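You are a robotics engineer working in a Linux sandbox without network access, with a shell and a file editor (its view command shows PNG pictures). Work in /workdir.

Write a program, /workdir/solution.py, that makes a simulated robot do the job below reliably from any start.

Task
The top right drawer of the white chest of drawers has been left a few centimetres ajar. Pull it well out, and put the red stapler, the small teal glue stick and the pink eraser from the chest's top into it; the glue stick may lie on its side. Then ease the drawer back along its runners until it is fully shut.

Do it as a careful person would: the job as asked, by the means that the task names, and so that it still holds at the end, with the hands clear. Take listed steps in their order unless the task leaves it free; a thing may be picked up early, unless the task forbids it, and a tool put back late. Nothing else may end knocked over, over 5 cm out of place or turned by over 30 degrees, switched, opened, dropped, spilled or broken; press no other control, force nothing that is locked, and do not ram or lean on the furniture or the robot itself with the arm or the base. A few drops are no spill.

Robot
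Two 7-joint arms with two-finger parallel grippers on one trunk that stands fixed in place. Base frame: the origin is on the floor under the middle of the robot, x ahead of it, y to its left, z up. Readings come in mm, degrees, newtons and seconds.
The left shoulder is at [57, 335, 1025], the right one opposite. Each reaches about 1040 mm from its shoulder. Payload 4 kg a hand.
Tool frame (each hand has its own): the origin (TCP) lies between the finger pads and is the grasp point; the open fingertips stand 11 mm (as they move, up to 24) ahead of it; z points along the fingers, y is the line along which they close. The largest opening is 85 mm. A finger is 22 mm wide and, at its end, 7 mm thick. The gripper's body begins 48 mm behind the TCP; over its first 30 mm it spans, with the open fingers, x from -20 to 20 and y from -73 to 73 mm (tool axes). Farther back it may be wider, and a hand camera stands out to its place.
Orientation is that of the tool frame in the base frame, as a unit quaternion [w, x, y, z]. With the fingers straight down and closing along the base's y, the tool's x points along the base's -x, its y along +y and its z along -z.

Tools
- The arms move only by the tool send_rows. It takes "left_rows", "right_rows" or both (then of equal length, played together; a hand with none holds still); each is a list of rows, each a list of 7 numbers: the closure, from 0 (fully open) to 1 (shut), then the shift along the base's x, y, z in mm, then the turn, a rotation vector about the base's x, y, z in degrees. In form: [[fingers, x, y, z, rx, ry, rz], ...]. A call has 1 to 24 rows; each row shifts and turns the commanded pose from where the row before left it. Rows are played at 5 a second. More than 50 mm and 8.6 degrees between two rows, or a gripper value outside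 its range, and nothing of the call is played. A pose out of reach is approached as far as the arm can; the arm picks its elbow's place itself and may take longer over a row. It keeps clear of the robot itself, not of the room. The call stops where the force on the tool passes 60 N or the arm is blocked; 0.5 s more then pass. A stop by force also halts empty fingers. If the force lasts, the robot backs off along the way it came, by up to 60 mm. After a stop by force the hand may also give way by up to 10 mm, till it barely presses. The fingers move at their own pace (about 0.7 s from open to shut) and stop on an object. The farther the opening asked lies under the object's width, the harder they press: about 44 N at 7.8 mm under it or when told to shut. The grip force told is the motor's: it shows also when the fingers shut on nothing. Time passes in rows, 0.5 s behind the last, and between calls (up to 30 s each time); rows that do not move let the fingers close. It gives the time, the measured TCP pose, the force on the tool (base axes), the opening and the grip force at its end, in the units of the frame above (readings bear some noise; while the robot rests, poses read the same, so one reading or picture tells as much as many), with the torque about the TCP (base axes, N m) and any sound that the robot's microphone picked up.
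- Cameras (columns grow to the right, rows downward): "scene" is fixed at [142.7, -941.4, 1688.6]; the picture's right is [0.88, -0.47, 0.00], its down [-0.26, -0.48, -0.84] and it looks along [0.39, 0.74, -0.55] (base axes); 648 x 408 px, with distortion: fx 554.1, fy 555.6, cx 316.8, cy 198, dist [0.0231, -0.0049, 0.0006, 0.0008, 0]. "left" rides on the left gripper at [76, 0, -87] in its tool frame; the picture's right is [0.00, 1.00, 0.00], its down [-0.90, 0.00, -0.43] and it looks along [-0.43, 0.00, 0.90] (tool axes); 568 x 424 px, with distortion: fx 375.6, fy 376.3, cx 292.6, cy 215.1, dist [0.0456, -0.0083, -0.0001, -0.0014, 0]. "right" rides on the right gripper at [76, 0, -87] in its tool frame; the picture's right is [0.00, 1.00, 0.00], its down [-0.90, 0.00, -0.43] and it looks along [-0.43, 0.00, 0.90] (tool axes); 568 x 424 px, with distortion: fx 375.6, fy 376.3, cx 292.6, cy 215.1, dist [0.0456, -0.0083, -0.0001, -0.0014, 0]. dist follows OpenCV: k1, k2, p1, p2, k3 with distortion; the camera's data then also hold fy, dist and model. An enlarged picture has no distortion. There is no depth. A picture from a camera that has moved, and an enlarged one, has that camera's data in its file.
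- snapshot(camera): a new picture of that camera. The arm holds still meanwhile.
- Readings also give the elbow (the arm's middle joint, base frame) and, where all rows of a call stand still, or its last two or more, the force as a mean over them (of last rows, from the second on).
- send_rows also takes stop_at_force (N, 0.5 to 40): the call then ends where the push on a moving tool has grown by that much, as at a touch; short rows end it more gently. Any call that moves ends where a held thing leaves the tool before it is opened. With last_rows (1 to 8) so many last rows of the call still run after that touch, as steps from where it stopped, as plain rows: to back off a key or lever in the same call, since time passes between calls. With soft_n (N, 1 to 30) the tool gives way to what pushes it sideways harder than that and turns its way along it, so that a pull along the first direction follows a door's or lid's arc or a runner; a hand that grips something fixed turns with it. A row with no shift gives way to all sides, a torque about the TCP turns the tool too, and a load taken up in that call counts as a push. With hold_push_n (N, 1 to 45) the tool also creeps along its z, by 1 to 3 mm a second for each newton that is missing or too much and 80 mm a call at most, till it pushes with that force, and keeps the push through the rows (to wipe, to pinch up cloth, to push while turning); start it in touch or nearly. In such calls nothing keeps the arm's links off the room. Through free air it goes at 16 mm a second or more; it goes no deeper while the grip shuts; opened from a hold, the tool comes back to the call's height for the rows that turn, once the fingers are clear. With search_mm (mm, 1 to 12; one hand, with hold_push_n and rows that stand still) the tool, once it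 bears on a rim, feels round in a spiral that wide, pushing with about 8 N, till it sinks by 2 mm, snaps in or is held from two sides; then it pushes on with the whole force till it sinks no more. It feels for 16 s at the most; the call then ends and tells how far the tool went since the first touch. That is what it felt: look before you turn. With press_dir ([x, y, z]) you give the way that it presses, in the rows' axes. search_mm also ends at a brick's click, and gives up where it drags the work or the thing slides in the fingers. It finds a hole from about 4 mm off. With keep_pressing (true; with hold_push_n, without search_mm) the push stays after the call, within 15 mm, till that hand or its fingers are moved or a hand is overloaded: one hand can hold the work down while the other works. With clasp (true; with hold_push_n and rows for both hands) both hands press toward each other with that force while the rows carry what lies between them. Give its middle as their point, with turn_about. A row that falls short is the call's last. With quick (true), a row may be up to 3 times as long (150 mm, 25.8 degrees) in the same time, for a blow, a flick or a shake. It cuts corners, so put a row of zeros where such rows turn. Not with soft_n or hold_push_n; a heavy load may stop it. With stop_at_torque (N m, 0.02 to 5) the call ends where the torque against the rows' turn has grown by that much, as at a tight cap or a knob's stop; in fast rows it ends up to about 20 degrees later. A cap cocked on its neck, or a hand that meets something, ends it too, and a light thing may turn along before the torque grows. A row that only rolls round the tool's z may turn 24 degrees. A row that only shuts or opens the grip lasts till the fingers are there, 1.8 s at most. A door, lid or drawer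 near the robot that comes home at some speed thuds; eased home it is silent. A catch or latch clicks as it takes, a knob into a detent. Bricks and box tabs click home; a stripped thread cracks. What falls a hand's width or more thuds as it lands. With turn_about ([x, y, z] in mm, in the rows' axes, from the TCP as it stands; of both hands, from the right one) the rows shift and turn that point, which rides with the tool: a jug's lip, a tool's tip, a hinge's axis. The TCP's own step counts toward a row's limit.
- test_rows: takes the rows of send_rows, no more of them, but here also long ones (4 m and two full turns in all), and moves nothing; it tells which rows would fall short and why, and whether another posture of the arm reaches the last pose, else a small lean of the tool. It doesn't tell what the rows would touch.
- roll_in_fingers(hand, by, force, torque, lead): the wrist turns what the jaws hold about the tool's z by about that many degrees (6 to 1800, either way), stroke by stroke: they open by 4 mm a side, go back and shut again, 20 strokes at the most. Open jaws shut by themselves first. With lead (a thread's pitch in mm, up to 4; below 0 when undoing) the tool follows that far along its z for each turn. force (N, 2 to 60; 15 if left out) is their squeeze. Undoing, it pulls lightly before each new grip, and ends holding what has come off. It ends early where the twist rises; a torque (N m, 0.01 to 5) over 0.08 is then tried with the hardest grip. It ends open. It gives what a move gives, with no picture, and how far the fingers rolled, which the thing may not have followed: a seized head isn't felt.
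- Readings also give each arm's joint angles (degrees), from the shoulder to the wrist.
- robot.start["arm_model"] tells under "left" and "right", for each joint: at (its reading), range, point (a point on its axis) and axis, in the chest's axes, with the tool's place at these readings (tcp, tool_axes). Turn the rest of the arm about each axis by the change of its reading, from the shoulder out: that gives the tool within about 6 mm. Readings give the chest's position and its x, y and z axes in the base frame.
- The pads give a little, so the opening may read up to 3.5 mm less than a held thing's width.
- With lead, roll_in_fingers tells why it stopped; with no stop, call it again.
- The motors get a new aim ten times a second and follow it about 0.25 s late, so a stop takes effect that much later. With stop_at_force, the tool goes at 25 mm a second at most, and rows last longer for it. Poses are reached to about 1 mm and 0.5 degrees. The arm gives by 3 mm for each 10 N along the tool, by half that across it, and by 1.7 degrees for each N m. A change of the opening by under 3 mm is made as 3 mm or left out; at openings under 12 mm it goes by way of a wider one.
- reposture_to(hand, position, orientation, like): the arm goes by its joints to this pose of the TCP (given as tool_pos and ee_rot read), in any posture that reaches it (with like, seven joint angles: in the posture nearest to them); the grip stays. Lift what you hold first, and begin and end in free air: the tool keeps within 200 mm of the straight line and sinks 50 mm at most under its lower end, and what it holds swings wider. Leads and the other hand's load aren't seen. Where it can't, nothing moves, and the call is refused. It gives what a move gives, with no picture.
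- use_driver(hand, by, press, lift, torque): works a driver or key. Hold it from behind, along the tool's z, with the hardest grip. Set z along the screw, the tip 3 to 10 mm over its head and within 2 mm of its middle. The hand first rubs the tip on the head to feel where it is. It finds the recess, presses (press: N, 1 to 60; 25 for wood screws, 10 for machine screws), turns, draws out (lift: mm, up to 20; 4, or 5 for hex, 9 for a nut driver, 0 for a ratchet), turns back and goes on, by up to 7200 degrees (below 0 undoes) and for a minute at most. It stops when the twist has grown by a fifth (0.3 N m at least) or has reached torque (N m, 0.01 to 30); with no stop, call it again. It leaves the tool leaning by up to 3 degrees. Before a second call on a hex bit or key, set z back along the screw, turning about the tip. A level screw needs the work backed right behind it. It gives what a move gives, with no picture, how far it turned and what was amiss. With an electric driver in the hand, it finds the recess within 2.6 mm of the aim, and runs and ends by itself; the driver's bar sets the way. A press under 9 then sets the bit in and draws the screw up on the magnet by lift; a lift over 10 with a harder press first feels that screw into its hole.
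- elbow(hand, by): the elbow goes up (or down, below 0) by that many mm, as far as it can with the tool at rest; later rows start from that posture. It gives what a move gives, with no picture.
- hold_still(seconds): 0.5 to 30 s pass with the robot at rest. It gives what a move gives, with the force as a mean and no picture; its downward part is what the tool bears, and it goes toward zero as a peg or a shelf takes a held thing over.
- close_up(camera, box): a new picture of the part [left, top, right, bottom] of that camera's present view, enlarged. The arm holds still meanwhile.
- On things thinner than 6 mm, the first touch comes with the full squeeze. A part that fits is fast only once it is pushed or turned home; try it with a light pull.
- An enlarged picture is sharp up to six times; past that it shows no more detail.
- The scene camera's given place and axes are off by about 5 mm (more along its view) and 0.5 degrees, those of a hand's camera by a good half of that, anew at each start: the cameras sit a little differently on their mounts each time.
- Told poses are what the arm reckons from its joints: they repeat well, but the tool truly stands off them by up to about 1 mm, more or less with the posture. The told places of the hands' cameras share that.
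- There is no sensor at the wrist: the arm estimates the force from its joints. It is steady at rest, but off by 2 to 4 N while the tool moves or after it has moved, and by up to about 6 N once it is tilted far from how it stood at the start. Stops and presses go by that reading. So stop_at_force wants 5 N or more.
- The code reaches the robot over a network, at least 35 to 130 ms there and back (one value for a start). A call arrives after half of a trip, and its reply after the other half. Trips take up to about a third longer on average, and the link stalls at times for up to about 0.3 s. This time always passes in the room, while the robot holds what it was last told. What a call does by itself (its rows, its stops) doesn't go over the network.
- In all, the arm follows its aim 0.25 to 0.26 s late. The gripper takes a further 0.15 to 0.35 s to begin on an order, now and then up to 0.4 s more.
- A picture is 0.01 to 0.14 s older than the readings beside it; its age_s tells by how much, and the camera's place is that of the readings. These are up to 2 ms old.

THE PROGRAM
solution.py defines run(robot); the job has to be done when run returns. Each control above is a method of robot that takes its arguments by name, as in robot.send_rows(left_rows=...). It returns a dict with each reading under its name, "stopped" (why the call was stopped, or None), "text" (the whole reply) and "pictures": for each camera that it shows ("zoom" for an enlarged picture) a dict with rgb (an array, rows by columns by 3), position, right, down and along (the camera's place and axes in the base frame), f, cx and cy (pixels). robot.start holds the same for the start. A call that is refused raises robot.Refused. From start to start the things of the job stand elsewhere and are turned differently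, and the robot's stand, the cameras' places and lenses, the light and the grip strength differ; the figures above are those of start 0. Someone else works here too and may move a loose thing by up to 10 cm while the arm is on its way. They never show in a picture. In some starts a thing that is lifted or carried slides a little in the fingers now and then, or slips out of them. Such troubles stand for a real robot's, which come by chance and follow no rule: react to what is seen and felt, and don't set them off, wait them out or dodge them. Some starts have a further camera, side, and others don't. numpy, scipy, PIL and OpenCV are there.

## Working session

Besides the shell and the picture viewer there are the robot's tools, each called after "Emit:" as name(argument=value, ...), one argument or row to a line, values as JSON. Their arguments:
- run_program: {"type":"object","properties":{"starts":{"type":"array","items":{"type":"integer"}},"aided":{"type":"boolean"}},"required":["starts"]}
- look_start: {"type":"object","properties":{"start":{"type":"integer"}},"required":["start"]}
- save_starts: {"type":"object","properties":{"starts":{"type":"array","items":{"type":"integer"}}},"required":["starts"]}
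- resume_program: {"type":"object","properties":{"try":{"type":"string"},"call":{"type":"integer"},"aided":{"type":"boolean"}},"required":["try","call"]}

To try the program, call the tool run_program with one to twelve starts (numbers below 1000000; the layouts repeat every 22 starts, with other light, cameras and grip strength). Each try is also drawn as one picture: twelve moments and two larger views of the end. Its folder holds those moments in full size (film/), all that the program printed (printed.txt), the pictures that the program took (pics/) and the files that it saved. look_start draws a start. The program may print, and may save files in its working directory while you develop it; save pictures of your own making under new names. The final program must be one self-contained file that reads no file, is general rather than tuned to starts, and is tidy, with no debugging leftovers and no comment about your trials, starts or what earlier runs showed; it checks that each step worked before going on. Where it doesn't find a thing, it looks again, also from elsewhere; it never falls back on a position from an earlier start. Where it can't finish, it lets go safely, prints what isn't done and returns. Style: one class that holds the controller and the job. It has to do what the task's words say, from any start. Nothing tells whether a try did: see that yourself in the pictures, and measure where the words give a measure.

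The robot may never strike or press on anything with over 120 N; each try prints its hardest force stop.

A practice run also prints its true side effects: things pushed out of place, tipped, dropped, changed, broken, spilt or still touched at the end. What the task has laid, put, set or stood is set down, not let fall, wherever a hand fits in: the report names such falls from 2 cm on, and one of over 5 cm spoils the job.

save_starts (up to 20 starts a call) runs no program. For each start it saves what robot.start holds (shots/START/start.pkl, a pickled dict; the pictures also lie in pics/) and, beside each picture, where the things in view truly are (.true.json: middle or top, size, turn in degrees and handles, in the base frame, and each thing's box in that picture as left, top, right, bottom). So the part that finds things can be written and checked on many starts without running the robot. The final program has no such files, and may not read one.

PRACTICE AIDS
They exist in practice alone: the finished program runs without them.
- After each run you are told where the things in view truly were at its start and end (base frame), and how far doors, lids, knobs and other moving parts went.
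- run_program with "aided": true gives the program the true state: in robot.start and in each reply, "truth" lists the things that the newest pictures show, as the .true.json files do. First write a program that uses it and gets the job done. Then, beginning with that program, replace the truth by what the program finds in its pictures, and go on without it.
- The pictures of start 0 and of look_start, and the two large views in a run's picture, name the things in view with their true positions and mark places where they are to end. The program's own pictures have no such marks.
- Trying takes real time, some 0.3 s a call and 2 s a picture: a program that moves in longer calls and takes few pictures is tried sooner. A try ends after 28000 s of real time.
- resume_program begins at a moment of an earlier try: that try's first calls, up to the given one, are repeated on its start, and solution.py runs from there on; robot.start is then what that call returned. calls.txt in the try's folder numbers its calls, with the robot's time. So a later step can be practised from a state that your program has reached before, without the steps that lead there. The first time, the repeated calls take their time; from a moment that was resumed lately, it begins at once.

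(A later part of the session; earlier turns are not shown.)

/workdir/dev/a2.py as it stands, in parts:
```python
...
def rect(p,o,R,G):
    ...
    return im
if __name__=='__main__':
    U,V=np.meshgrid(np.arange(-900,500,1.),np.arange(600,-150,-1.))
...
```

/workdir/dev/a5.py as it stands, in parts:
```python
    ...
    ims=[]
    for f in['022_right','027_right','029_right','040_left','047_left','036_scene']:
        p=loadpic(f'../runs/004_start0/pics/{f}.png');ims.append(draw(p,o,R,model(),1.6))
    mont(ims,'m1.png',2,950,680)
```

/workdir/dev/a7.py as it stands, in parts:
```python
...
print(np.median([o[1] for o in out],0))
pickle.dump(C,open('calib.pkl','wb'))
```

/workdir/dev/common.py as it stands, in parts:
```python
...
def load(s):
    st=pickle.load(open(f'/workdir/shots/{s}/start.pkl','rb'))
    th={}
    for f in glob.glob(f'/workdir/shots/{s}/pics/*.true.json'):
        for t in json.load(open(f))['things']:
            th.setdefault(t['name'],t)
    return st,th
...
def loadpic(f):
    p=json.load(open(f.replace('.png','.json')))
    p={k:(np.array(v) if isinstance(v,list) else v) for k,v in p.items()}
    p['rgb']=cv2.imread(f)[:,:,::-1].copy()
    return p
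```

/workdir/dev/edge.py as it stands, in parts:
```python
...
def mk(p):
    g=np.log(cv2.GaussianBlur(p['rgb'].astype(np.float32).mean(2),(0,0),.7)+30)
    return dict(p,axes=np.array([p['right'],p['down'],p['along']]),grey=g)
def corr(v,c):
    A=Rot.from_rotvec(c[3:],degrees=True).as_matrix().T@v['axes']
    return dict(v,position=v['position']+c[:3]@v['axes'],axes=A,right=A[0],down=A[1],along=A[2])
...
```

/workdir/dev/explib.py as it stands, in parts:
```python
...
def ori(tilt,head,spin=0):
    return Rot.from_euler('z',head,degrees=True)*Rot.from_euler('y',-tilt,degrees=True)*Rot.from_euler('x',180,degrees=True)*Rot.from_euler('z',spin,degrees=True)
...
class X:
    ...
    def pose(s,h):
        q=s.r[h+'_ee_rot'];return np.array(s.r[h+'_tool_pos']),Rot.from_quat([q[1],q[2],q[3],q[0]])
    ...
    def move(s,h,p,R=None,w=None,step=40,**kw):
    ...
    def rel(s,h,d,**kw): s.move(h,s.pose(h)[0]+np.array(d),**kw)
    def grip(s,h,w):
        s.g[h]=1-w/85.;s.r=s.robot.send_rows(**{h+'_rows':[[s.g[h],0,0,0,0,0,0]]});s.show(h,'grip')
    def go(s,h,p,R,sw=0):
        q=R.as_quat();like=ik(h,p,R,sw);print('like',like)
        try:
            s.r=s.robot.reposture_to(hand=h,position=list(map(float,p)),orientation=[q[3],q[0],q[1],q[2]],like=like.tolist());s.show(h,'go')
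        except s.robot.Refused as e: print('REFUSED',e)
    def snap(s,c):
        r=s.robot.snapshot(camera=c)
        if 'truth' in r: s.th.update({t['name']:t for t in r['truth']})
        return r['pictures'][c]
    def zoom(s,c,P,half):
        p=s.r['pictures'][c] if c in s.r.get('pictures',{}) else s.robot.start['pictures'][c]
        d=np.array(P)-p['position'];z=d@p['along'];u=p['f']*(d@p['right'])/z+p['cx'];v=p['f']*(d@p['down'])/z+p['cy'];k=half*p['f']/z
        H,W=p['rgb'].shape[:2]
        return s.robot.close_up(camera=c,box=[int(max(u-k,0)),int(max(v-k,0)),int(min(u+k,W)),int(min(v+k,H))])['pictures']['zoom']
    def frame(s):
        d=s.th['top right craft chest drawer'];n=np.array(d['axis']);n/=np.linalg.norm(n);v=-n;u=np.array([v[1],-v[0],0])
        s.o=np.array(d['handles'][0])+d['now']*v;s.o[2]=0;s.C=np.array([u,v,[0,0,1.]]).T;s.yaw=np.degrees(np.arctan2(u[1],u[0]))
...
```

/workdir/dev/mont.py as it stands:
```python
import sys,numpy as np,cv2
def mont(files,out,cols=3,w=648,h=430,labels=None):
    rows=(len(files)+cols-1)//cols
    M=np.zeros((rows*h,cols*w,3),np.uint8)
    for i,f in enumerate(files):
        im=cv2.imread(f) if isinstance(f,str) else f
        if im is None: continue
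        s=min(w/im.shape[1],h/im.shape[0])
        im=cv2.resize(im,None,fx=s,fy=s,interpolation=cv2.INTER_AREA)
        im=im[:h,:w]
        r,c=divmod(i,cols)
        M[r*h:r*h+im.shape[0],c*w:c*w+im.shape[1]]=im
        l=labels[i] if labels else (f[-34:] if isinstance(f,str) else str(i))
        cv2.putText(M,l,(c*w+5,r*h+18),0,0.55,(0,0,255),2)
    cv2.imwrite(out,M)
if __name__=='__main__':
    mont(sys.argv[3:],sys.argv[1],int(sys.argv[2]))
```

```bash
cd /workdir/dev; cat > a8.py <<'E'
from edge import *
from a2 import rect,grid
from mont import mont
C=pickle.load(open('calib.pkl','rb'))
st,th=load(0);o,R=frame(th)
def get(f):
    v=mk(loadpic(f'../runs/004_start0/pics/{f}.png'))
    return corr(v,C[0] if 'left' in f else C[1]) if 'zoom' not in f and 'scene' not in f else v
def lines(im,x0,y0,sx,sy,step):
    im=np.nan_to_num(im).astype(np.uint8)[:,:,::-1].copy();ov=im.copy()
    for x in range(-1500,1500,step):
        c=int(round((x-x0)/sx))
        if 0<=c<im.shape[1]: cv2.line(ov,(c,0),(c,im.shape[0]),(255,100,0));cv2.putText(im,str(x),(c-10,12),0,.38,(0,0,255))
    for y in range(-1500,1500,step):
        c=int(round((y-y0)/sy))
        if 0<=c<im.shape[0]: cv2.line(ov,(0,c),(im.shape[1],c),(255,100,0));cv2.putText(im,str(y),(0,c+4),0,.38,(0,0,255))
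    return cv2.addWeighted(im,.75,ov,.25,0)
if __name__=='__main__':
    ims=[]
    U,V=np.meshgrid(np.arange(-280,280,.6),np.arange(50,-80,-.6))
    for f,z in(('022_right',875),('029_right',875),('024_right',875),('040_left',875),('047_left',875),('038_left',875),('024_right',786),('027_right',786)):
        ims.append(lines(rect(get(f),o,R,np.dstack([U,V,0*U+z])),-280,50,.6,-.6,20))
    A=np.vstack([np.hstack(ims[i:i+2]) for i in range(0,8,2)])
    # stapler side profile and plate
    t=th['stapler'];a=np.radians(t['yaw']);Rs=np.array([[np.cos(a),-np.sin(a),0],[np.sin(a),np.cos(a),0],[0,0,1]]);os_=np.array([*t['centre'][:2],900])
    X,Z=np.meshgrid(np.arange(-93,93,.2),np.arange(85,-15,-.2))
    b=[lines(rect(get(f),os_,Rs,np.dstack([X,0*X+17,Z])),-93,85,.2,-.2,10) for f in('031_right','012_zoom')]
    B=np.hstack(b);B=cv2.copyMakeBorder(B,0,0,0,A.shape[1]-B.shape[1],0)
    Y,X=np.meshgrid(np.arange(520,-520,-1.12),np.arange(220,-200,-1.12))
    c=np.hstack([lines(rect(get(f),np.zeros(3),np.eye(3),np.dstack([X,Y,0*X+740])),520,220,-1.12,-1.12,50) for f in('049_left','035_right')]);c=cv2.copyMakeBorder(c,0,0,0,A.shape[1]-c.shape[1],0)
    cv2.imwrite('m1.png',np.vstack([A,B,c]))
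E
python3 a8.py
```

```text
(no output)
```

View /workdir/dev/m1.png

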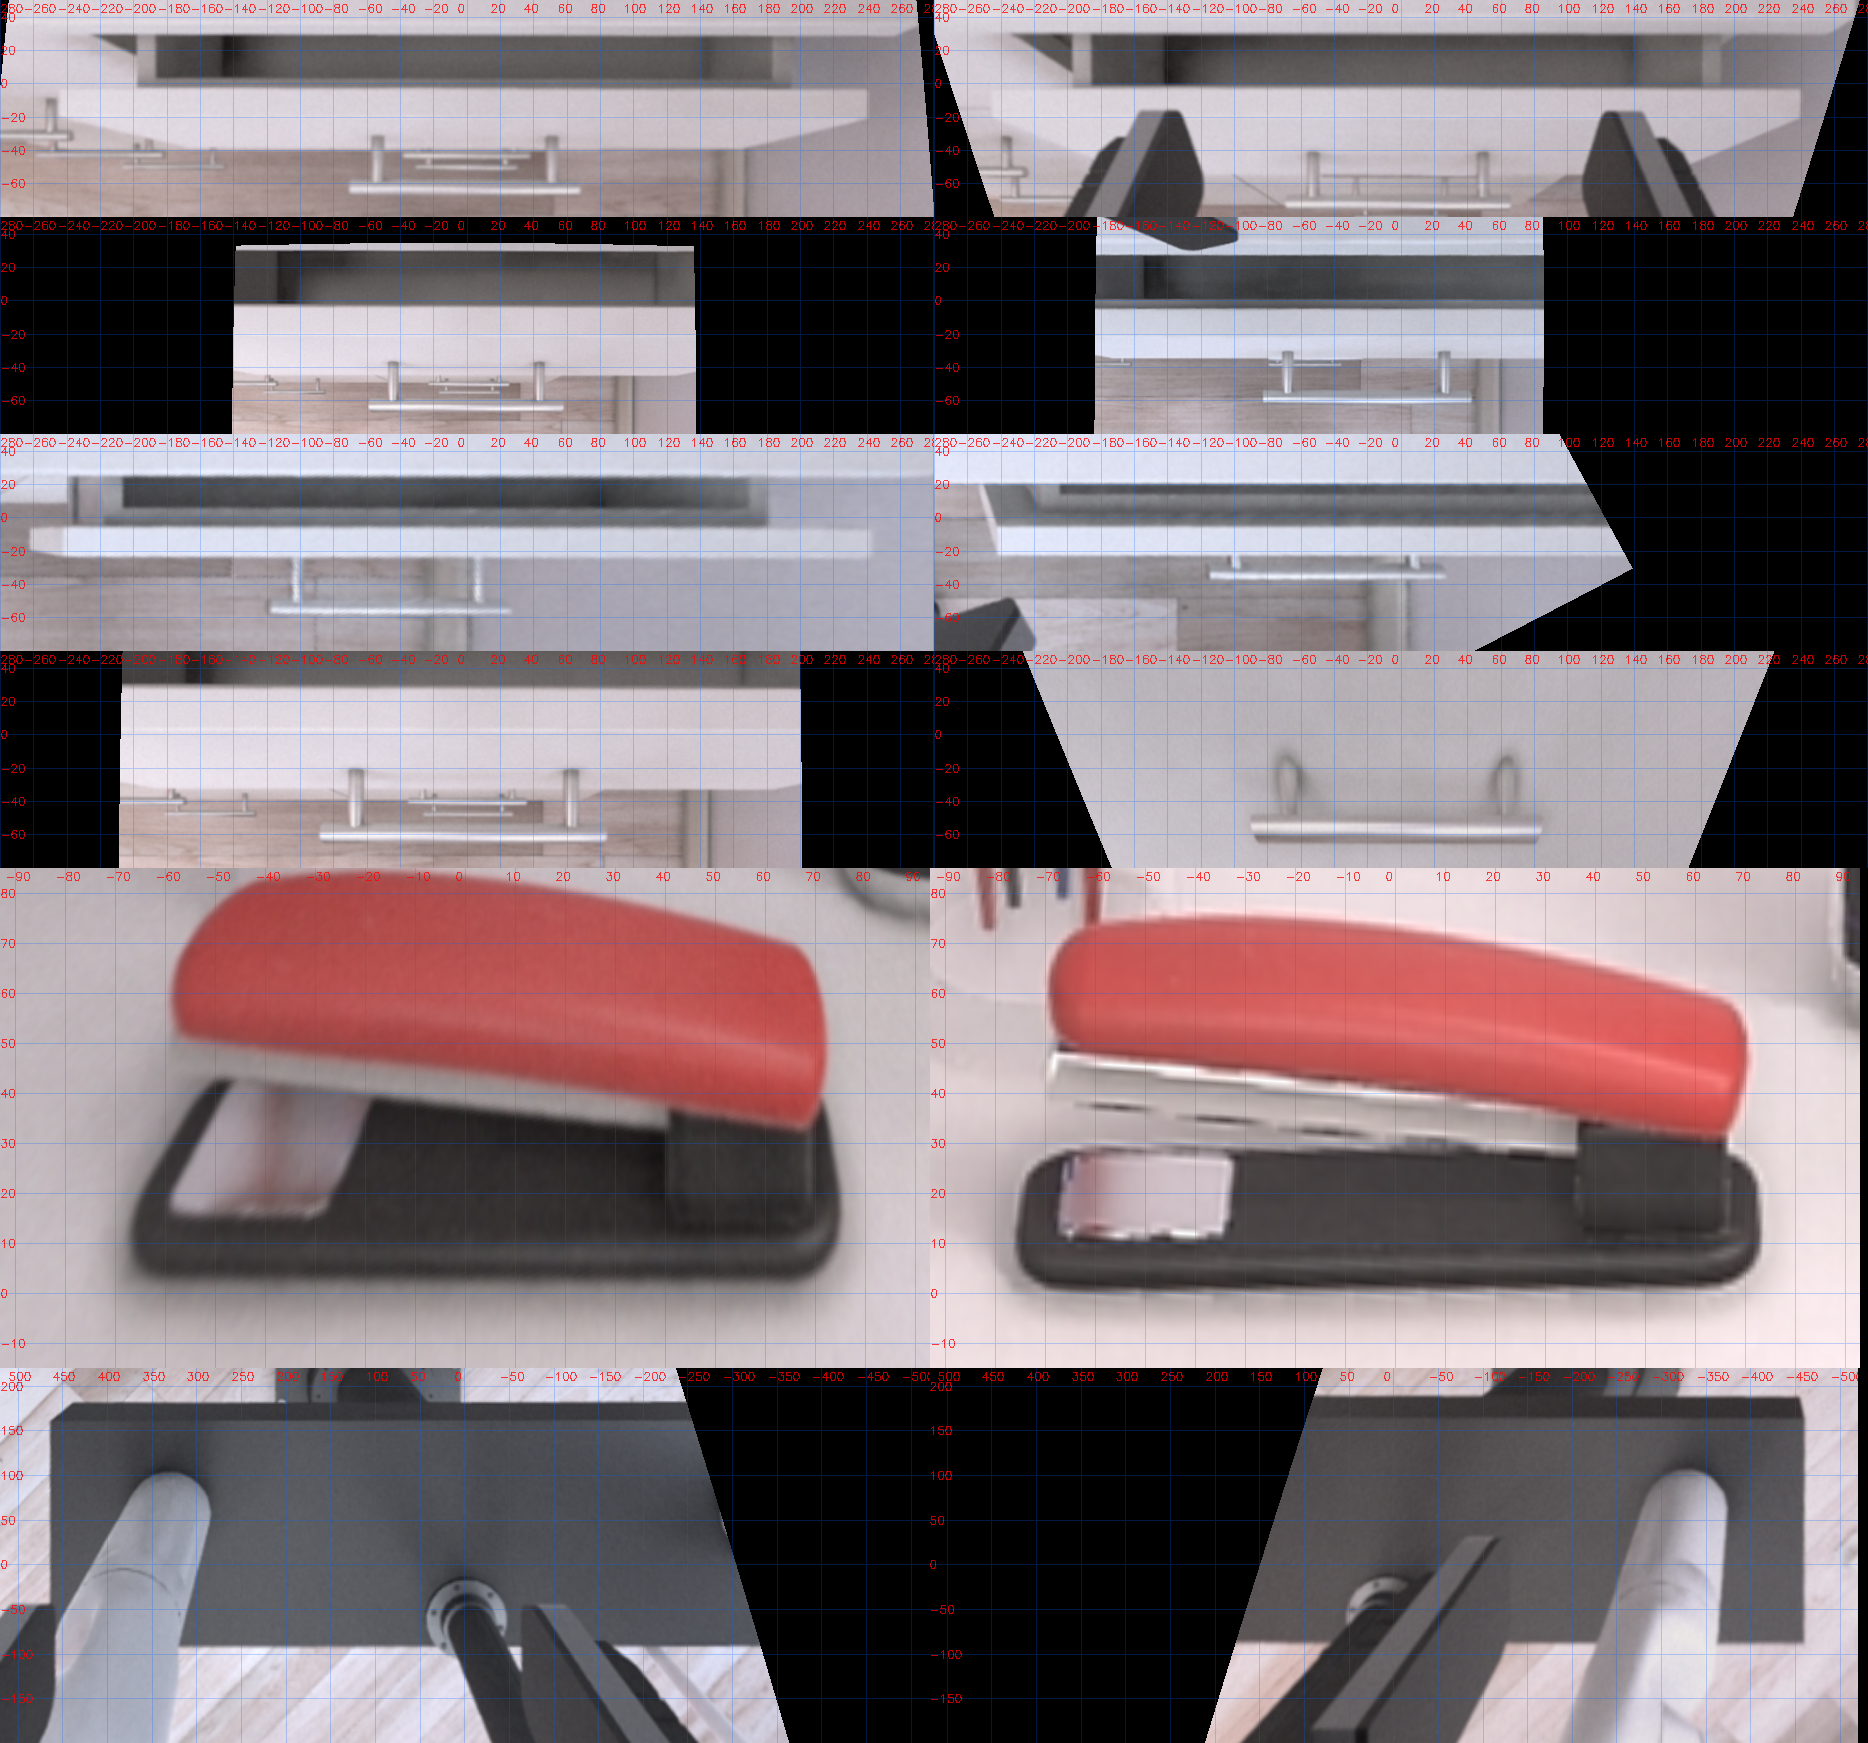

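```bash
cd /workdir; cat dev/explib.py - > solution.py <<'E'
def run(robot):
    x=X(robot);x.frame();B=x.B;Y=x.yaw
    x.rel('left',[0,0,80]);x.rel('right',[0,0,100])
    x.go('right',[330,-480,1250],ori(0,-30))
    x.go('left',[600,230,1220],ori(40,-30))
    def st(tag):
        t=x.th['stapler'];x.zoom('scene',t['centre'],130);x.snap('left');t=x.th['stapler'];print('   ',tag,t['centre'],t['yaw'],t['tilt'],t['foot_top_z'],x.th.get('stapler arm',{}).get('now'));return t
    h='left'
    for tilt,off,z,al in[(50,40,940,0),(50,40,921,0),(65,42,938,0),(60,42,938,20),(60,42,938,-30),(45,25,940,15)]:
        print('TEST',tilt,off,z,al)
        t=st('before');a=np.radians(t['yaw']);e=np.array([np.cos(a),np.sin(a),0])
        if e@[1,-.35,0]<0:e=-e
        hd=np.degrees(np.arctan2(e[1],e[0]))+al
        P=np.array([*t['centre'][:2],z])-off*e;R=ori(tilt,hd)
        x.move(h,P+[0,0,90]-30*e,R,85);x.move(h,P,R,step=20,stop_at_force=12)
        x.grip(h,0);st('gripped')
        x.rel(h,[0,0,25],step=10);st('lifted');x.rel(h,[0,0,-30],stop_at_force=6)
        x.grip(h,85);x.rel(h,[0,0,90]-30*e)
E
```

```text
(no output)
```

Emit:
run_program(
  starts=[3,15],
  aided=true,
)

```text
start 3: the program ran to its end; ended at 108 s after 82 calls; force stops 0; side effects: none; picture: runs/005_start3/film.png
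truly, at the start (base frame, mm): top right craft chest drawer middle [842.0, 144.0, 768.0], slid to 60.0 (shut 0.0, open 343.0); glue stick middle [735.0, 456.0, 948.0], turned -174.0 degrees; top right craft chest drawer inside top [884.0, 185.0, 730.0], turned -45.0 degrees; stapler middle [923.0, 24.0, 916.0], turned 146.0 degrees; eraser middle [803.0, 356.0, 906.0], turned 67.0 degrees
truly, at the end (base frame, mm): top right craft chest drawer middle [842.0, 144.0, 768.0], slid to 60.0 (shut 0.0, open 343.0); glue stick middle [735.0, 456.0, 948.0], turned -174.0 degrees; stapler middle [941.0, 20.0, 916.0], turned 150.0 degrees; eraser middle [803.0, 356.0, 906.0], turned 67.0 degrees; stapler arm middle [940.0, 20.0, 941.0], turned to -0.0 degrees (shut 0.0, open 9.0); art brush middle [1084.0, 181.0, 1026.0], turned -27.0 degrees; tall glass middle [1065.0, 191.0, 975.0], turned -45.0 degrees; art brush middle [1066.0, 211.0, 1024.0], turned 50.0 degrees; art brush middle [1087.0, 193.0, 1026.0], turned 5.0 degrees; art brush middle [1079.0, 208.0, 1026.0], turned 53.0 degrees; glue bottle middle [898.0, 304.0, 987.0], turned -37.0 degrees
truly, parts that move: top right craft chest drawer slides from 0 (shut) to 343 (open) mm: 60 at the start, 60 to 60 on the way, 60 at the end; hole punch lever turns from 0 (shut) to 16 (open) degrees: -0 at the start, -0 to -0 on the way, -0 at the end; stapler arm turns from 0 (shut) to 9 (open) degrees: -0 at the start, -0 to -0 on the way, -0 at the end; second right craft chest drawer slides from 0 (shut) to 343 (open) mm: 0 at the start, 0 to 0 on the way, 0 at the end
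F [-1.2, -0.9, -1.6] T [0.1, -0.13, -0.13] w 35.4 31.2 STOP None []
    lifted [935.0, 14.0, 940.0] 136.0 1 [923.0, 956.0] -0.0
move left t 90.4 p [897.7, 49.8, 937.8] q [-3.7, 65.7, -31.6, 51.8, -31.2, 23.1, 72.0] F [-0.2, -1.2, 0.9] T [0.01, -0.37, -0.02] w 35.4 30.2 STOP stopped in row 1 (left hand): the force on the tool changed by as much as was asked; the commanded pose now lies on the row's line, as far along as the tool got ["stopped in row 1 (left hand): the force on the tool changed by as much as was asked; the commanded pose now lies on the row's line, as far along as the tool got"]
grip left t 92.2 p [897.5, 49.4, 937.8] q [-3.7, 65.9, -31.7, 51.5, -31.1, 23.5, 72.2] F [-0.8, -0.1, 1.3] T [0.22, -0.24, 0.03] w 85.3 0.1 STOP None []
move left t 93.3 p [868.6, 59.3, 1026.4] q [-4.6, 55.2, -29.2, 56.4, -30.6, 27.4, 65.5] F [-0.7, -0.6, 0.0] T [0.2, -0.32, 0.11] w 85.3 0.1 STOP None []
TEST 45 25 940 15
    before [935.0, 15.0, 916.0] 136.0 0 [900.0, 932.0] -0.0
move left t 95.0 p [895.8, 51.7, 1030.9] q [18.9, 56.7, 15.0, 35.0, -30.6, 47.0, 25.8] F [-0.5, 0.4, 0.5] T [0.12, 0.23, -0.11] w 85.3 0.0 STOP None []
move left t 99.4 p [916.8, 32.5, 939.6] q [19.5, 64.7, 13.5, 34.0, -30.8, 39.7, 26.8] F [-0.9, -0.2, 1.1] T [0.26, 0.12, 0.23] w 85.3 0.0 STOP None []
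grip left t 101.7 p [916.6, 32.7, 941.4] q [19.6, 64.5, 13.6, 34.2, -30.7, 39.6, 26.8] F [-1.8, -0.5, 2.9] T [0.34, 0.08, 0.07] w 35.4 31.7 STOP None []
    gripped [941.0, 20.0, 916.0] 150.0 0 [900.0, 932.0] -0.0
move left t 103.0 p [916.5, 33.2, 964.5] q [19.4, 63.9, 14.3, 31.2, -29.9, 43.1, 25.0] F [-0.9, 0.3, -2.4] T [0.31, -0.17, -0.31] w 35.4 31.4 STOP None []
    lifted [941.0, 20.0, 939.0] 150.0 0 [923.0, 955.0] -0.0
move left t 105.4 p [916.9, 32.4, 941.2] q [19.5, 64.5, 13.0, 34.5, -30.3, 39.1, 26.9] F [-2.3, -0.6, 0.5] T [0.18, -0.28, 0.12] w 35.4 31.4 STOP stopped in row 1 (left hand): the force on the tool changed by as much as was asked; the commanded pose now lies on the row's line, as far along as the tool got ["stopped in row 1 (left hand): the force on the tool changed by as much as was asked; the commanded pose now lies on the row's line, as far along as the tool got"]
grip left t 107.0 p [916.7, 32.7, 941.7] q [19.3, 64.8, 13.2, 33.4, -30.2, 40.3, 26.3] F [-1.2, -0.6, -0.1] T [0.22, -0.39, -0.13] w 84.7 0.0 STOP None []
move left t 108.2 p [894.5, 54.2, 1029.5] q [18.5, 56.6, 13.5, 35.1, -28.4, 47.1, 25.1] F [-0.6, 0.2, -0.8] T [-0.01, -0.18, -0.07] w 84.7 0.1 STOP None []

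start 15: the program ran to its end; ended at 109 s after 82 calls; force stops 0; side effects: none; picture: runs/005_start15/film.png
truly, at the start (base frame, mm): top right craft chest drawer middle [807.0, 38.0, 768.0], slid to 60.0 (shut 0.0, open 343.0); glue stick middle [591.0, 204.0, 948.0], turned -40.0 degrees; stapler middle [921.0, -31.0, 916.0], turned 158.0 degrees; eraser middle [814.0, 124.0, 906.0], turned 1.0 degrees; hole punch lever middle [558.0, 418.0, 958.0], turned to -0.0 degrees (shut 0.0, open 16.0); hole punch middle [564.0, 426.0, 919.0], turned -40.0 degrees; top left craft chest drawer middle [504.0, 425.0, 768.0], slid to 0.0 (shut 0.0, open 343.0)
truly, at the end (base frame, mm): top right craft chest drawer middle [807.0, 38.0, 768.0], slid to 60.0 (shut 0.0, open 343.0); glue stick middle [591.0, 204.0, 948.0], turned -40.0 degrees; stapler middle [932.0, -30.0, 916.0], turned 165.0 degrees; eraser middle [814.0, 124.0, 906.0], turned 1.0 degrees; stapler arm middle [931.0, -30.0, 941.0], turned to -0.0 degrees (shut 0.0, open 9.0); art brush middle [1049.0, 75.0, 1026.0], turned -27.0 degrees; art brush middle [1031.0, 105.0, 1024.0], turned 50.0 degrees; tall glass middle [1030.0, 85.0, 975.0], turned -45.0 degrees; art brush middle [1052.0, 87.0, 1026.0], turned 5.0 degrees; art brush middle [1043.0, 102.0, 1026.0], turned 53.0 degrees; glue bottle middle [863.0, 198.0, 987.0], turned -37.0 degrees
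truly, parts that move: top right craft chest drawer slides from 0 (shut) to 343 (open) mm: 60 at the start, 60 to 60 on the way, 60 at the end; hole punch lever turns from 0 (shut) to 16 (open) degrees: -0 at the start, -0 to -0 on the way, -0 at the end; top left craft chest drawer slides from 0 (shut) to 343 (open) mm: 0 at the start, 0 to 0 on the way, 0 at the end; stapler arm turns from 0 (shut) to 9 (open) degrees: -0 at the start, -0 to -0 on the way, -0 at the end; second right craft chest drawer slides from 0 (shut) to 343 (open) mm: 0 at the start, 0 to 0 on the way, 0 at the end
.9, 1.4, -1.2] T [-0.04, 0.01, -0.29] w 36.0 26.7 STOP None []
    lifted [931.0, -36.0, 936.0] 151.0 16 [904.0, 969.0] -0.0
move left t 90.2 p [888.3, -15.0, 953.8] q [8.0, 60.2, -23.9, 58.7, -9.3, 5.9, 33.6] F [-0.9, -1.3, -1.2] T [0.18, 0.08, 0.0] w 36.0 26.2 STOP stopped in row 1 (left hand): the force on the tool changed by as much as was asked; the commanded pose now lies on the row's line, as far along as the tool got ["stopped in row 1 (left hand): the force on the tool changed by as much as was asked; the commanded pose now lies on the row's line, as far along as the tool got"]
grip left t 92.3 p [888.5, -16.0, 954.3] q [7.6, 60.4, -24.7, 58.3, -9.0, 6.2, 34.1] F [0.2, -0.2, 1.7] T [-0.05, 0.23, -0.09] w 85.3 0.0 STOP None []
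move left t 93.7 p [858.2, -13.4, 1044.9] q [9.1, 49.8, -20.6, 61.8, -10.5, 12.0, 29.4] F [-1.7, -1.2, 1.1] T [0.01, -0.19, 0.01] w 85.3 0.0 STOP None []
TEST 45 25 940 15
    before [929.0, -36.0, 916.0] 151.0 0 [900.0, 932.0] -0.0
move left t 95.6 p [880.4, -10.2, 1029.0] q [29.3, 58.5, 16.9, 31.3, -7.8, 46.7, -9.1] F [-0.6, -0.7, 2.2] T [0.09, 0.04, 0.09] w 85.3 0.1 STOP None []
move left t 99.9 p [907.6, -22.8, 939.7] q [28.7, 67.8, 16.9, 27.2, -7.9, 41.7, -10.7] F [-0.4, 0.6, 1.5] T [-0.2, 0.01, -0.03] w 85.3 0.1 STOP None []
grip left t 102.2 p [907.3, -22.9, 941.0] q [28.6, 67.7, 16.6, 27.1, -8.0, 41.7, -10.4] F [-0.8, 0.7, 3.1] T [-0.05, 0.02, -0.18] w 35.1 28.4 STOP None []
    gripped [932.0, -30.0, 916.0] 165.0 0 [900.0, 932.0] -0.0
move left t 103.7 p [907.1, -23.2, 964.7] q [28.1, 67.3, 16.6, 23.3, -7.9, 45.9, -10.5] F [-1.2, -0.7, -1.0] T [-0.12, -0.17, 0.0] w 35.1 28.7 STOP None []
    lifted [932.0, -30.0, 940.0] 165.0 0 [924.0, 956.0] -0.0
move left t 106.1 p [907.3, -23.7, 940.9] q [28.6, 67.7, 16.5, 27.1, -7.7, 41.7, -10.6] F [-0.5, 0.9, 1.0] T [-0.13, -0.14, -0.02] w 35.1 28.5 STOP stopped in row 1 (left hand): the force on the tool changed by as much as was asked; the commanded pose now lies on the row's line, as far along as the tool got ["stopped in row 1 (left hand): the force on the tool changed by as much as was asked; the commanded pose now lies on the row's line, as far along as the tool got"]
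grip left t 107.7 p [907.4, -23.7, 941.2] q [28.6, 67.7, 16.6, 27.1, -7.7, 41.7, -10.6] F [-1.3, 1.2, 1.8] T [-0.17, -0.04, -0.07] w 85.3 0.2 STOP None []
move left t 109.1 p [881.1, -9.1, 1031.1] q [29.0, 58.4, 16.0, 31.2, -7.0, 46.8, -9.2] F [-1.0, -0.2, 1.1] T [-0.02, -0.15, -0.01] w 85.3 0.0 STOP None []
```

```bash
cd /workdir; for s in 3 15; do echo == $s; grep -v "^like" runs/005_start$s/printed.txt | sed -E 's/ q \[[^]]*\]//; s/the force on the tool changed.*/F/; s/ T \[[^]]*\]//' | grep -A9 "before" | grep "before\|gripped\|lifted\|^grip.* w [0-7]\|STOP st" | cut -c1-140; done; cd runs/005_start15;  python3 ../../dev/mont.py ../../dev/m1.png 4 $(ls pics/*zoom.png | sed -n '2,3p;5,6p;8,9p;11,12p;14,15p;17,18p')
```

```text
== 3
    before [923.0, 24.0, 916.0] 146.0 0 [900.0, 932.0] None
grip left t 26.1 p [890.0, 46.5, 940.7] F [-0.5, -0.9, 0.9] w 35.4 31.4 STOP None []
    gripped [924.0, 24.0, 916.0] 146.0 0 [900.0, 932.0] -0.0
    lifted [924.0, 24.0, 940.0] 146.0 0 [924.0, 956.0] -0.0
move left t 29.8 p [890.4, 45.8, 940.5] F [-2.2, -0.1, 0.4] w 35.4 32.2 STOP stopped in row 1 (left hand): F
    before [924.0, 24.0, 916.0] 146.0 0 [900.0, 932.0] -0.0
grip left t 40.2 p [889.9, 45.4, 922.4] F [-2.4, -1.2, 4.7] w 38.1 32.3 STOP None []
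    gripped [924.0, 24.0, 916.0] 146.0 0 [900.0, 932.0] -0.0
    lifted [924.0, 25.0, 938.0] 146.0 0 [922.0, 954.0] -0.0
move left t 43.8 p [889.9, 46.8, 922.4] F [-0.8, -0.5, 0.7] w 38.1 31.7 STOP stopped in row 1 (left hand): F
    before [924.0, 25.0, 916.0] 146.0 0 [900.0, 932.0] -0.0
grip left t 54.9 p [890.8, 50.0, 938.0] F [-0.6, -1.6, 2.0] w 35.4 31.8 STOP None []
    gripped [926.0, 27.0, 916.0] 145.0 0 [900.0, 932.0] -0.0
    lifted [926.0, 27.0, 941.0] 145.0 0 [925.0, 957.0] -0.0
    before [926.0, 28.0, 916.0] 145.0 0 [900.0, 932.0] -0.0
grip left t 71.6 p [891.2, 51.0, 938.3] F [-1.4, -1.3, -0.1] w 35.4 28.9 STOP None []
    gripped [937.0, 38.0, 916.0] 163.0 1 [900.0, 933.0] -0.0
    lifted [936.0, 39.0, 939.0] 164.0 5 [917.0, 961.0] -0.0
move left t 75.3 p [891.8, 50.6, 937.4] F [0.3, -2.1, 1.7] w 35.4 28.7 STOP stopped in row 1 (left hand): F
    before [938.0, 38.0, 916.0] 164.0 0 [900.0, 932.0] -0.0
grip left t 86.5 p [898.0, 50.0, 938.2] F [-1.7, 0.2, 0.5] w 35.4 31.0 STOP None []
    gripped [935.0, 15.0, 916.0] 136.0 1 [900.0, 932.0] -0.0
    lifted [935.0, 14.0, 940.0] 136.0 1 [923.0, 956.0] -0.0
move left t 90.4 p [897.7, 49.8, 937.8] F [-0.2, -1.2, 0.9] w 35.4 30.2 STOP stopped in row 1 (left hand): F
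    before [935.0, 15.0, 916.0] 136.0 0 [900.0, 932.0] -0.0
grip left t 101.7 p [916.6, 32.7, 941.4] F [-1.8, -0.5, 2.9] w 35.4 31.7 STOP None []
    gripped [941.0, 20.0, 916.0] 150.0 0 [900.0, 932.0] -0.0
    lifted [941.0, 20.0, 939.0] 150.0 0 [923.0, 955.0] -0.0
move left t 105.4 p [916.9, 32.4, 941.2] F [-2.3, -0.6, 0.5] w 35.4 31.4 STOP stopped in row 1 (left hand): F
== 15
    before [921.0, -31.0, 916.0] 158.0 0 [900.0, 932.0] None
grip left t 25.4 p [883.4, -16.0, 939.5] F [-1.8, 0.7, 2.9] w 35.1 28.8 STOP None []
    gripped [921.0, -31.0, 916.0] 158.0 0 [900.0, 932.0] -0.0
    lifted [921.0, -31.0, 941.0] 158.0 0 [925.0, 957.0] -0.0
move left t 29.1 p [883.7, -15.5, 939.4] F [0.3, -0.3, 3.2] w 35.1 28.6 STOP stopped in row 1 (left hand): F
    before [921.0, -31.0, 916.0] 158.0 0 [900.0, 932.0] -0.0
grip left t 40.0 p [884.0, -16.5, 923.2] F [-1.0, -0.5, 4.5] w 38.0 29.0 STOP None []
    gripped [921.0, -31.0, 916.0] 159.0 0 [900.0, 932.0] -0.0
    lifted [921.0, -31.0, 939.0] 159.0 0 [923.0, 955.0] -0.0
move left t 43.7 p [884.3, -16.3, 923.2] F [-0.6, -0.2, 2.7] w 38.0 28.8 STOP stopped in row 1 (left hand): F
    before [921.0, -31.0, 916.0] 159.0 0 [900.0, 932.0] -0.0
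grip left t 55.1 p [881.4, -15.7, 937.6] F [-0.3, 1.3, 2.0] w 35.1 28.6 STOP None []
    gripped [921.0, -31.0, 916.0] 158.0 0 [900.0, 932.0] -0.0
    lifted [921.0, -32.0, 940.0] 158.0 0 [924.0, 956.0] -0.0
move left t 58.9 p [881.8, -16.7, 937.3] F [-1.3, 1.6, 1.8] w 35.1 29.0 STOP stopped in row 1 (left hand): F
    before [922.0, -32.0, 916.0] 158.0 0 [900.0, 932.0] -0.0
grip left t 70.3 p [883.1, -16.4, 938.3] F [-1.8, -0.5, 1.6] w 35.1 28.6 STOP None []
    gripped [930.0, -19.0, 916.0] 176.0 0 [900.0, 932.0] -0.0
    lifted [930.0, -19.0, 940.0] 176.0 0 [924.0, 957.0] -0.0
move left t 74.1 p [882.7, -16.4, 938.2] F [-0.2, -0.9, 2.9] w 35.1 28.4 STOP stopped in row 1 (left hand): F
    before [930.0, -19.0, 916.0] 176.0 0 [900.0, 932.0] -0.0
grip left t 86.4 p [887.7, -15.9, 938.4] F [-0.5, 0.5, 1.2] w 41.2 22.1 STOP None []
    gripped [934.0, -31.0, 920.0] 158.0 11 [900.0, 940.0] -0.0
    lifted [931.0, -36.0, 936.0] 151.0 16 [904.0, 969.0] -0.0
move left t 90.2 p [888.3, -15.0, 953.8] F [-0.9, -1.3, -1.2] w 36.0 26.2 STOP stopped in row 1 (left hand): F
    before [929.0, -36.0, 916.0] 151.0 0 [900.0, 932.0] -0.0
grip left t 102.2 p [907.3, -22.9, 941.0] F [-0.8, 0.7, 3.1] w 35.1 28.4 STOP None []
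    gripped [932.0, -30.0, 916.0] 165.0 0 [900.0, 932.0] -0.0
    lifted [932.0, -30.0, 940.0] 165.0 0 [924.0, 956.0] -0.0
move left t 106.1 p [907.3, -23.7, 940.9] F [-0.5, 0.9, 1.0] w 35.1 28.5 STOP stopped in row 1 (left hand): F
```

View /workdir/dev/m1.png

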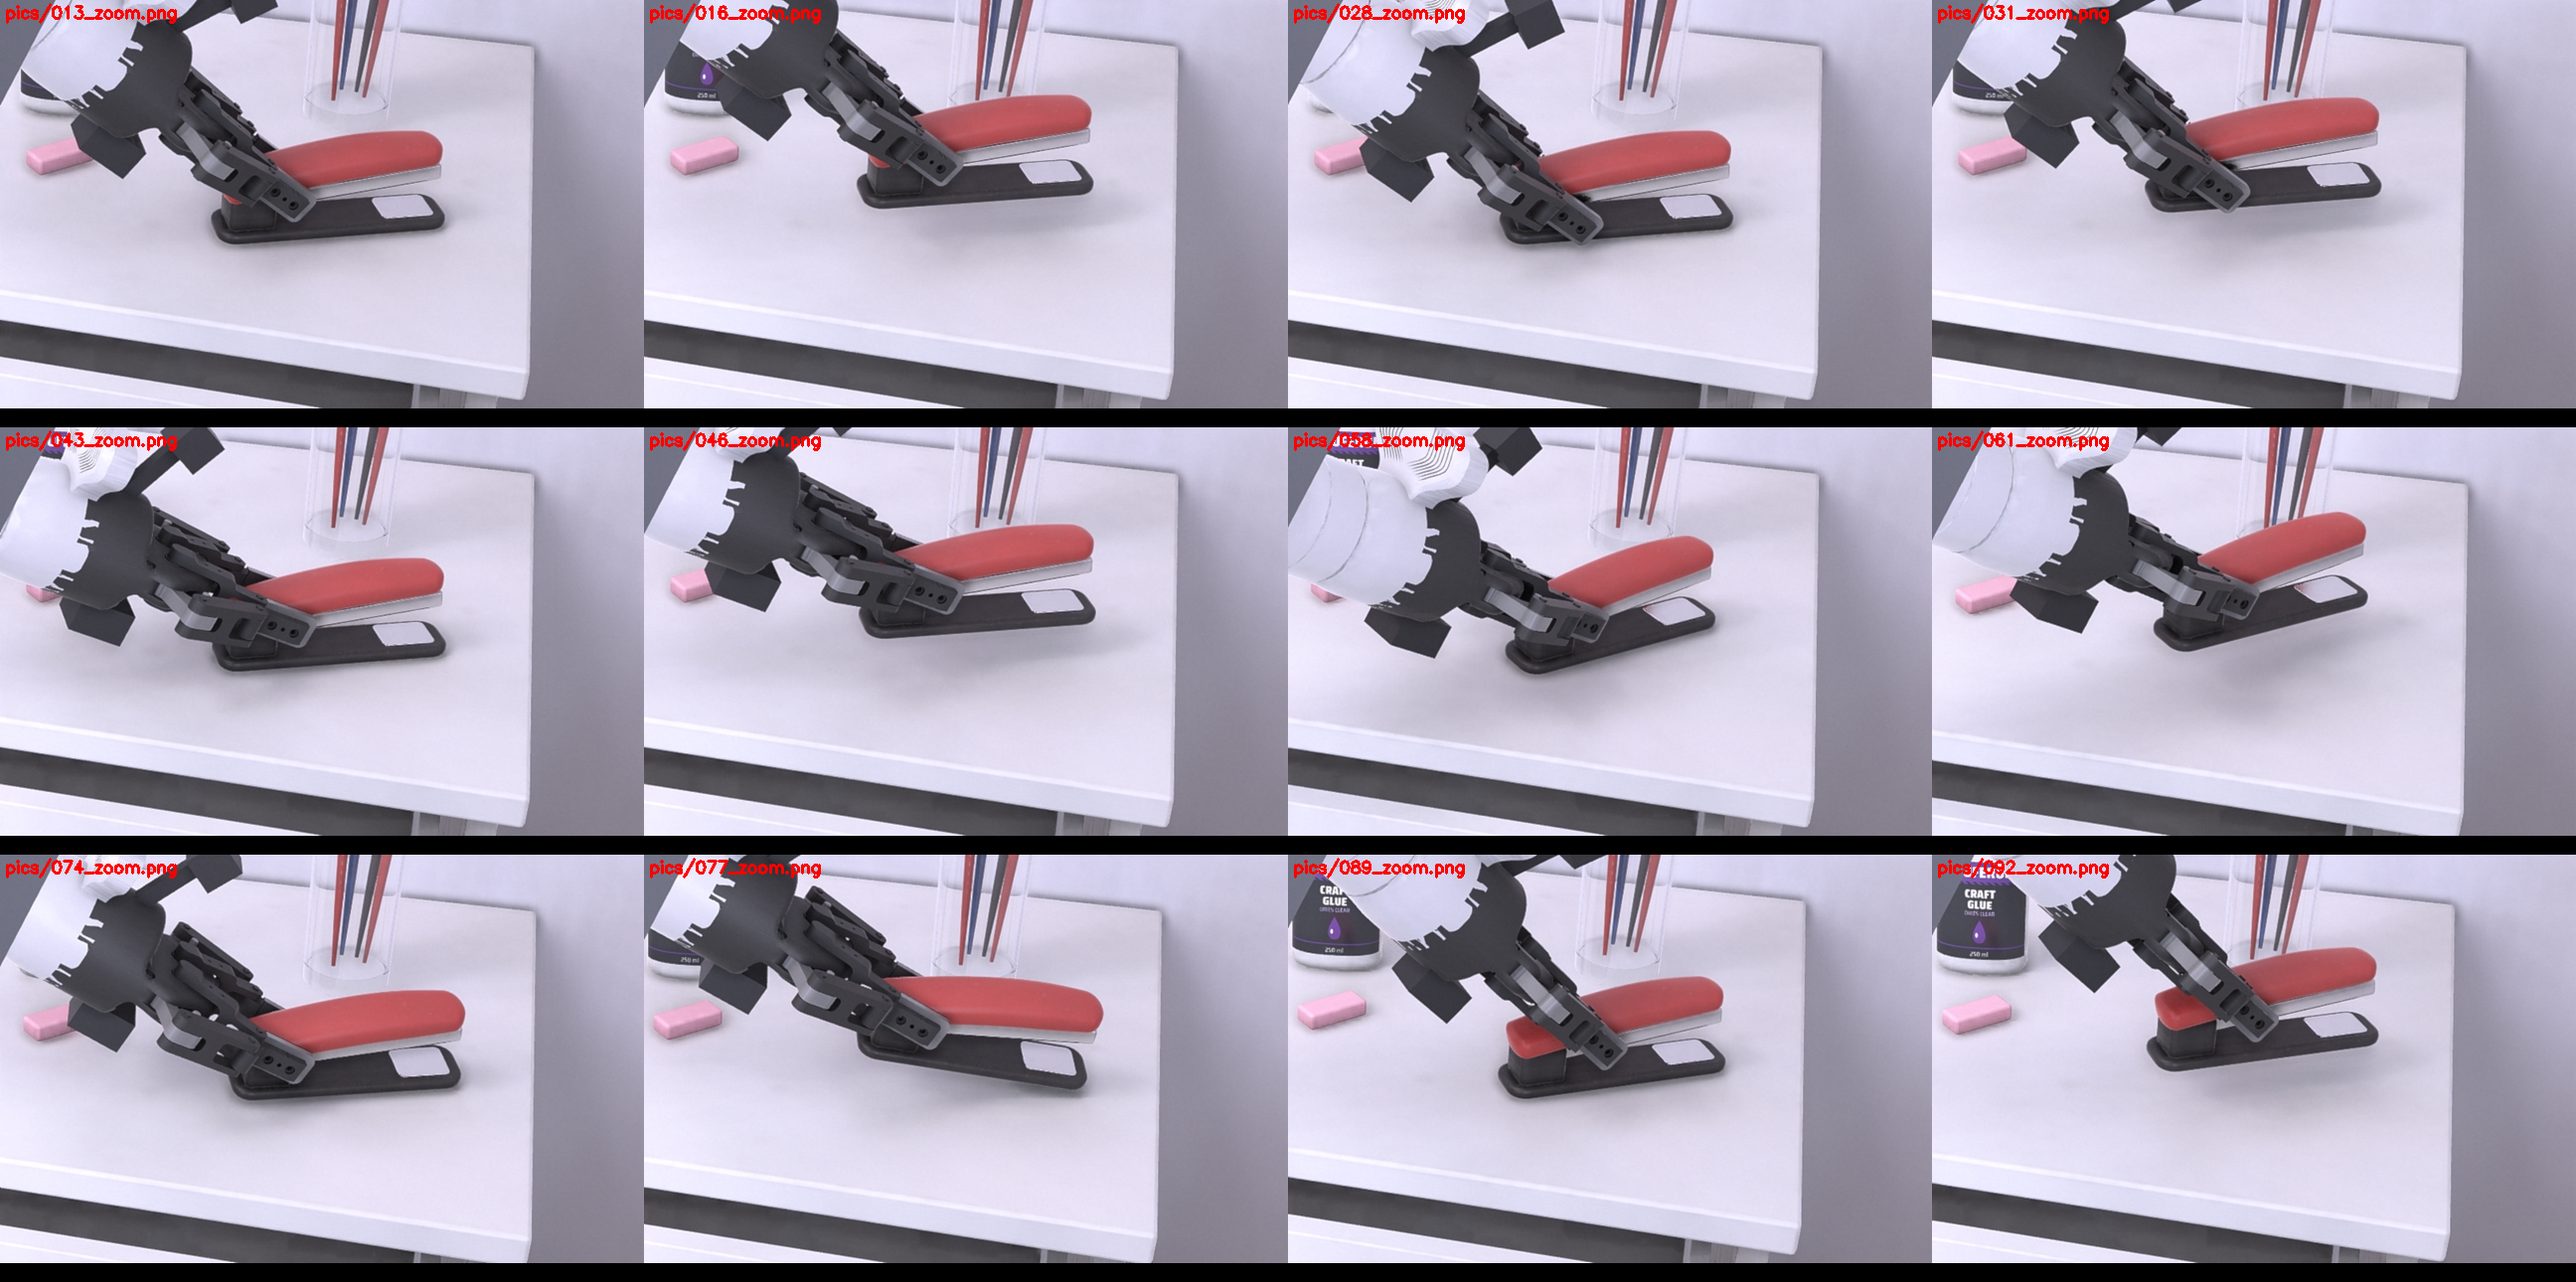

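```bash
cd /workdir; cat dev/explib.py - > solution.py <<'E'
def run(robot):
    x=X(robot);x.frame();B=x.B;Y=x.yaw;h='right';V=x.C[:,1]
    x.rel('left',[0,0,80]);x.rel('right',[0,0,60])
    x.go('left',[400,330,1220],ori(20,-20))
    R=ori(45,Y+90)*Rot.from_euler('z',90,degrees=True)*Rot.from_euler('y',0,degrees=True);z=R.as_matrix()[:,2]
    x.go(h,B(0,-150,1100),R)
    P=B(0,-60,786)-4*z
    x.move(h,P-80*z,R,34);x.snap(h);x.move(h,P,R,step=20,stop_at_force=10)
    x.grip(h,0);x.zoom('scene',P,200)
    for i in range(3): x.rel(h,-20*V,step=10)
    x.rel(h,-100*V,step=15,soft_n=8)
    x.rel(h,-80*V,step=15,soft_n=8)
    x.snap('scene');print(x.th['top right craft chest drawer'])
    x.grip(h,34);x.snap('scene');print(x.th['top right craft chest drawer'])
    x.rel(h,-40*z);P2=x.pose(h)[0]+40*z
    x.snap('scene');print(x.th['top right craft chest drawer'])
    x.move('left',B(-150,-50,1100),ori(25,Y));x.snap('left')
    x.move('left',B(-150,-50,1100),ori(25,Y+60));x.snap('left')
    x.move('left',B(-150,-50,1100),ori(0,Y-90));x.snap('left')
    x.move('left',B(-100,-100,900),ori(0,Y),20);x.move('left',B(-100,-100,770));x.rel('left',[0,0,-40],stop_at_force=6)
    x.rel('left',[0,0,200]);x.move('left',B(-300,100,1150));x.move('left',B(-400,100,1000));x.move('left',B(-400,100,940));x.rel('left',[0,0,-40],stop_at_force=6);x.rel('left',[0,0,200])
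    x.move(h,P2,step=20,stop_at_force=10);x.grip(h,0)
    x.rel(h,260*V,step=15,soft_n=8)
    x.rel(h,20*V,step=4)
    x.rel(h,35*V,step=3,stop_at_force=20)
    x.snap('scene');print(x.th['top right craft chest drawer']);print((x.pose(h)[0]+4*z-x.o)@x.C)
    x.grip(h,34);x.rel(h,-80*z);x.snap(h)
    x.snap('scene');print(x.th['top right craft chest drawer'])
E
```

```text
(no output)
```

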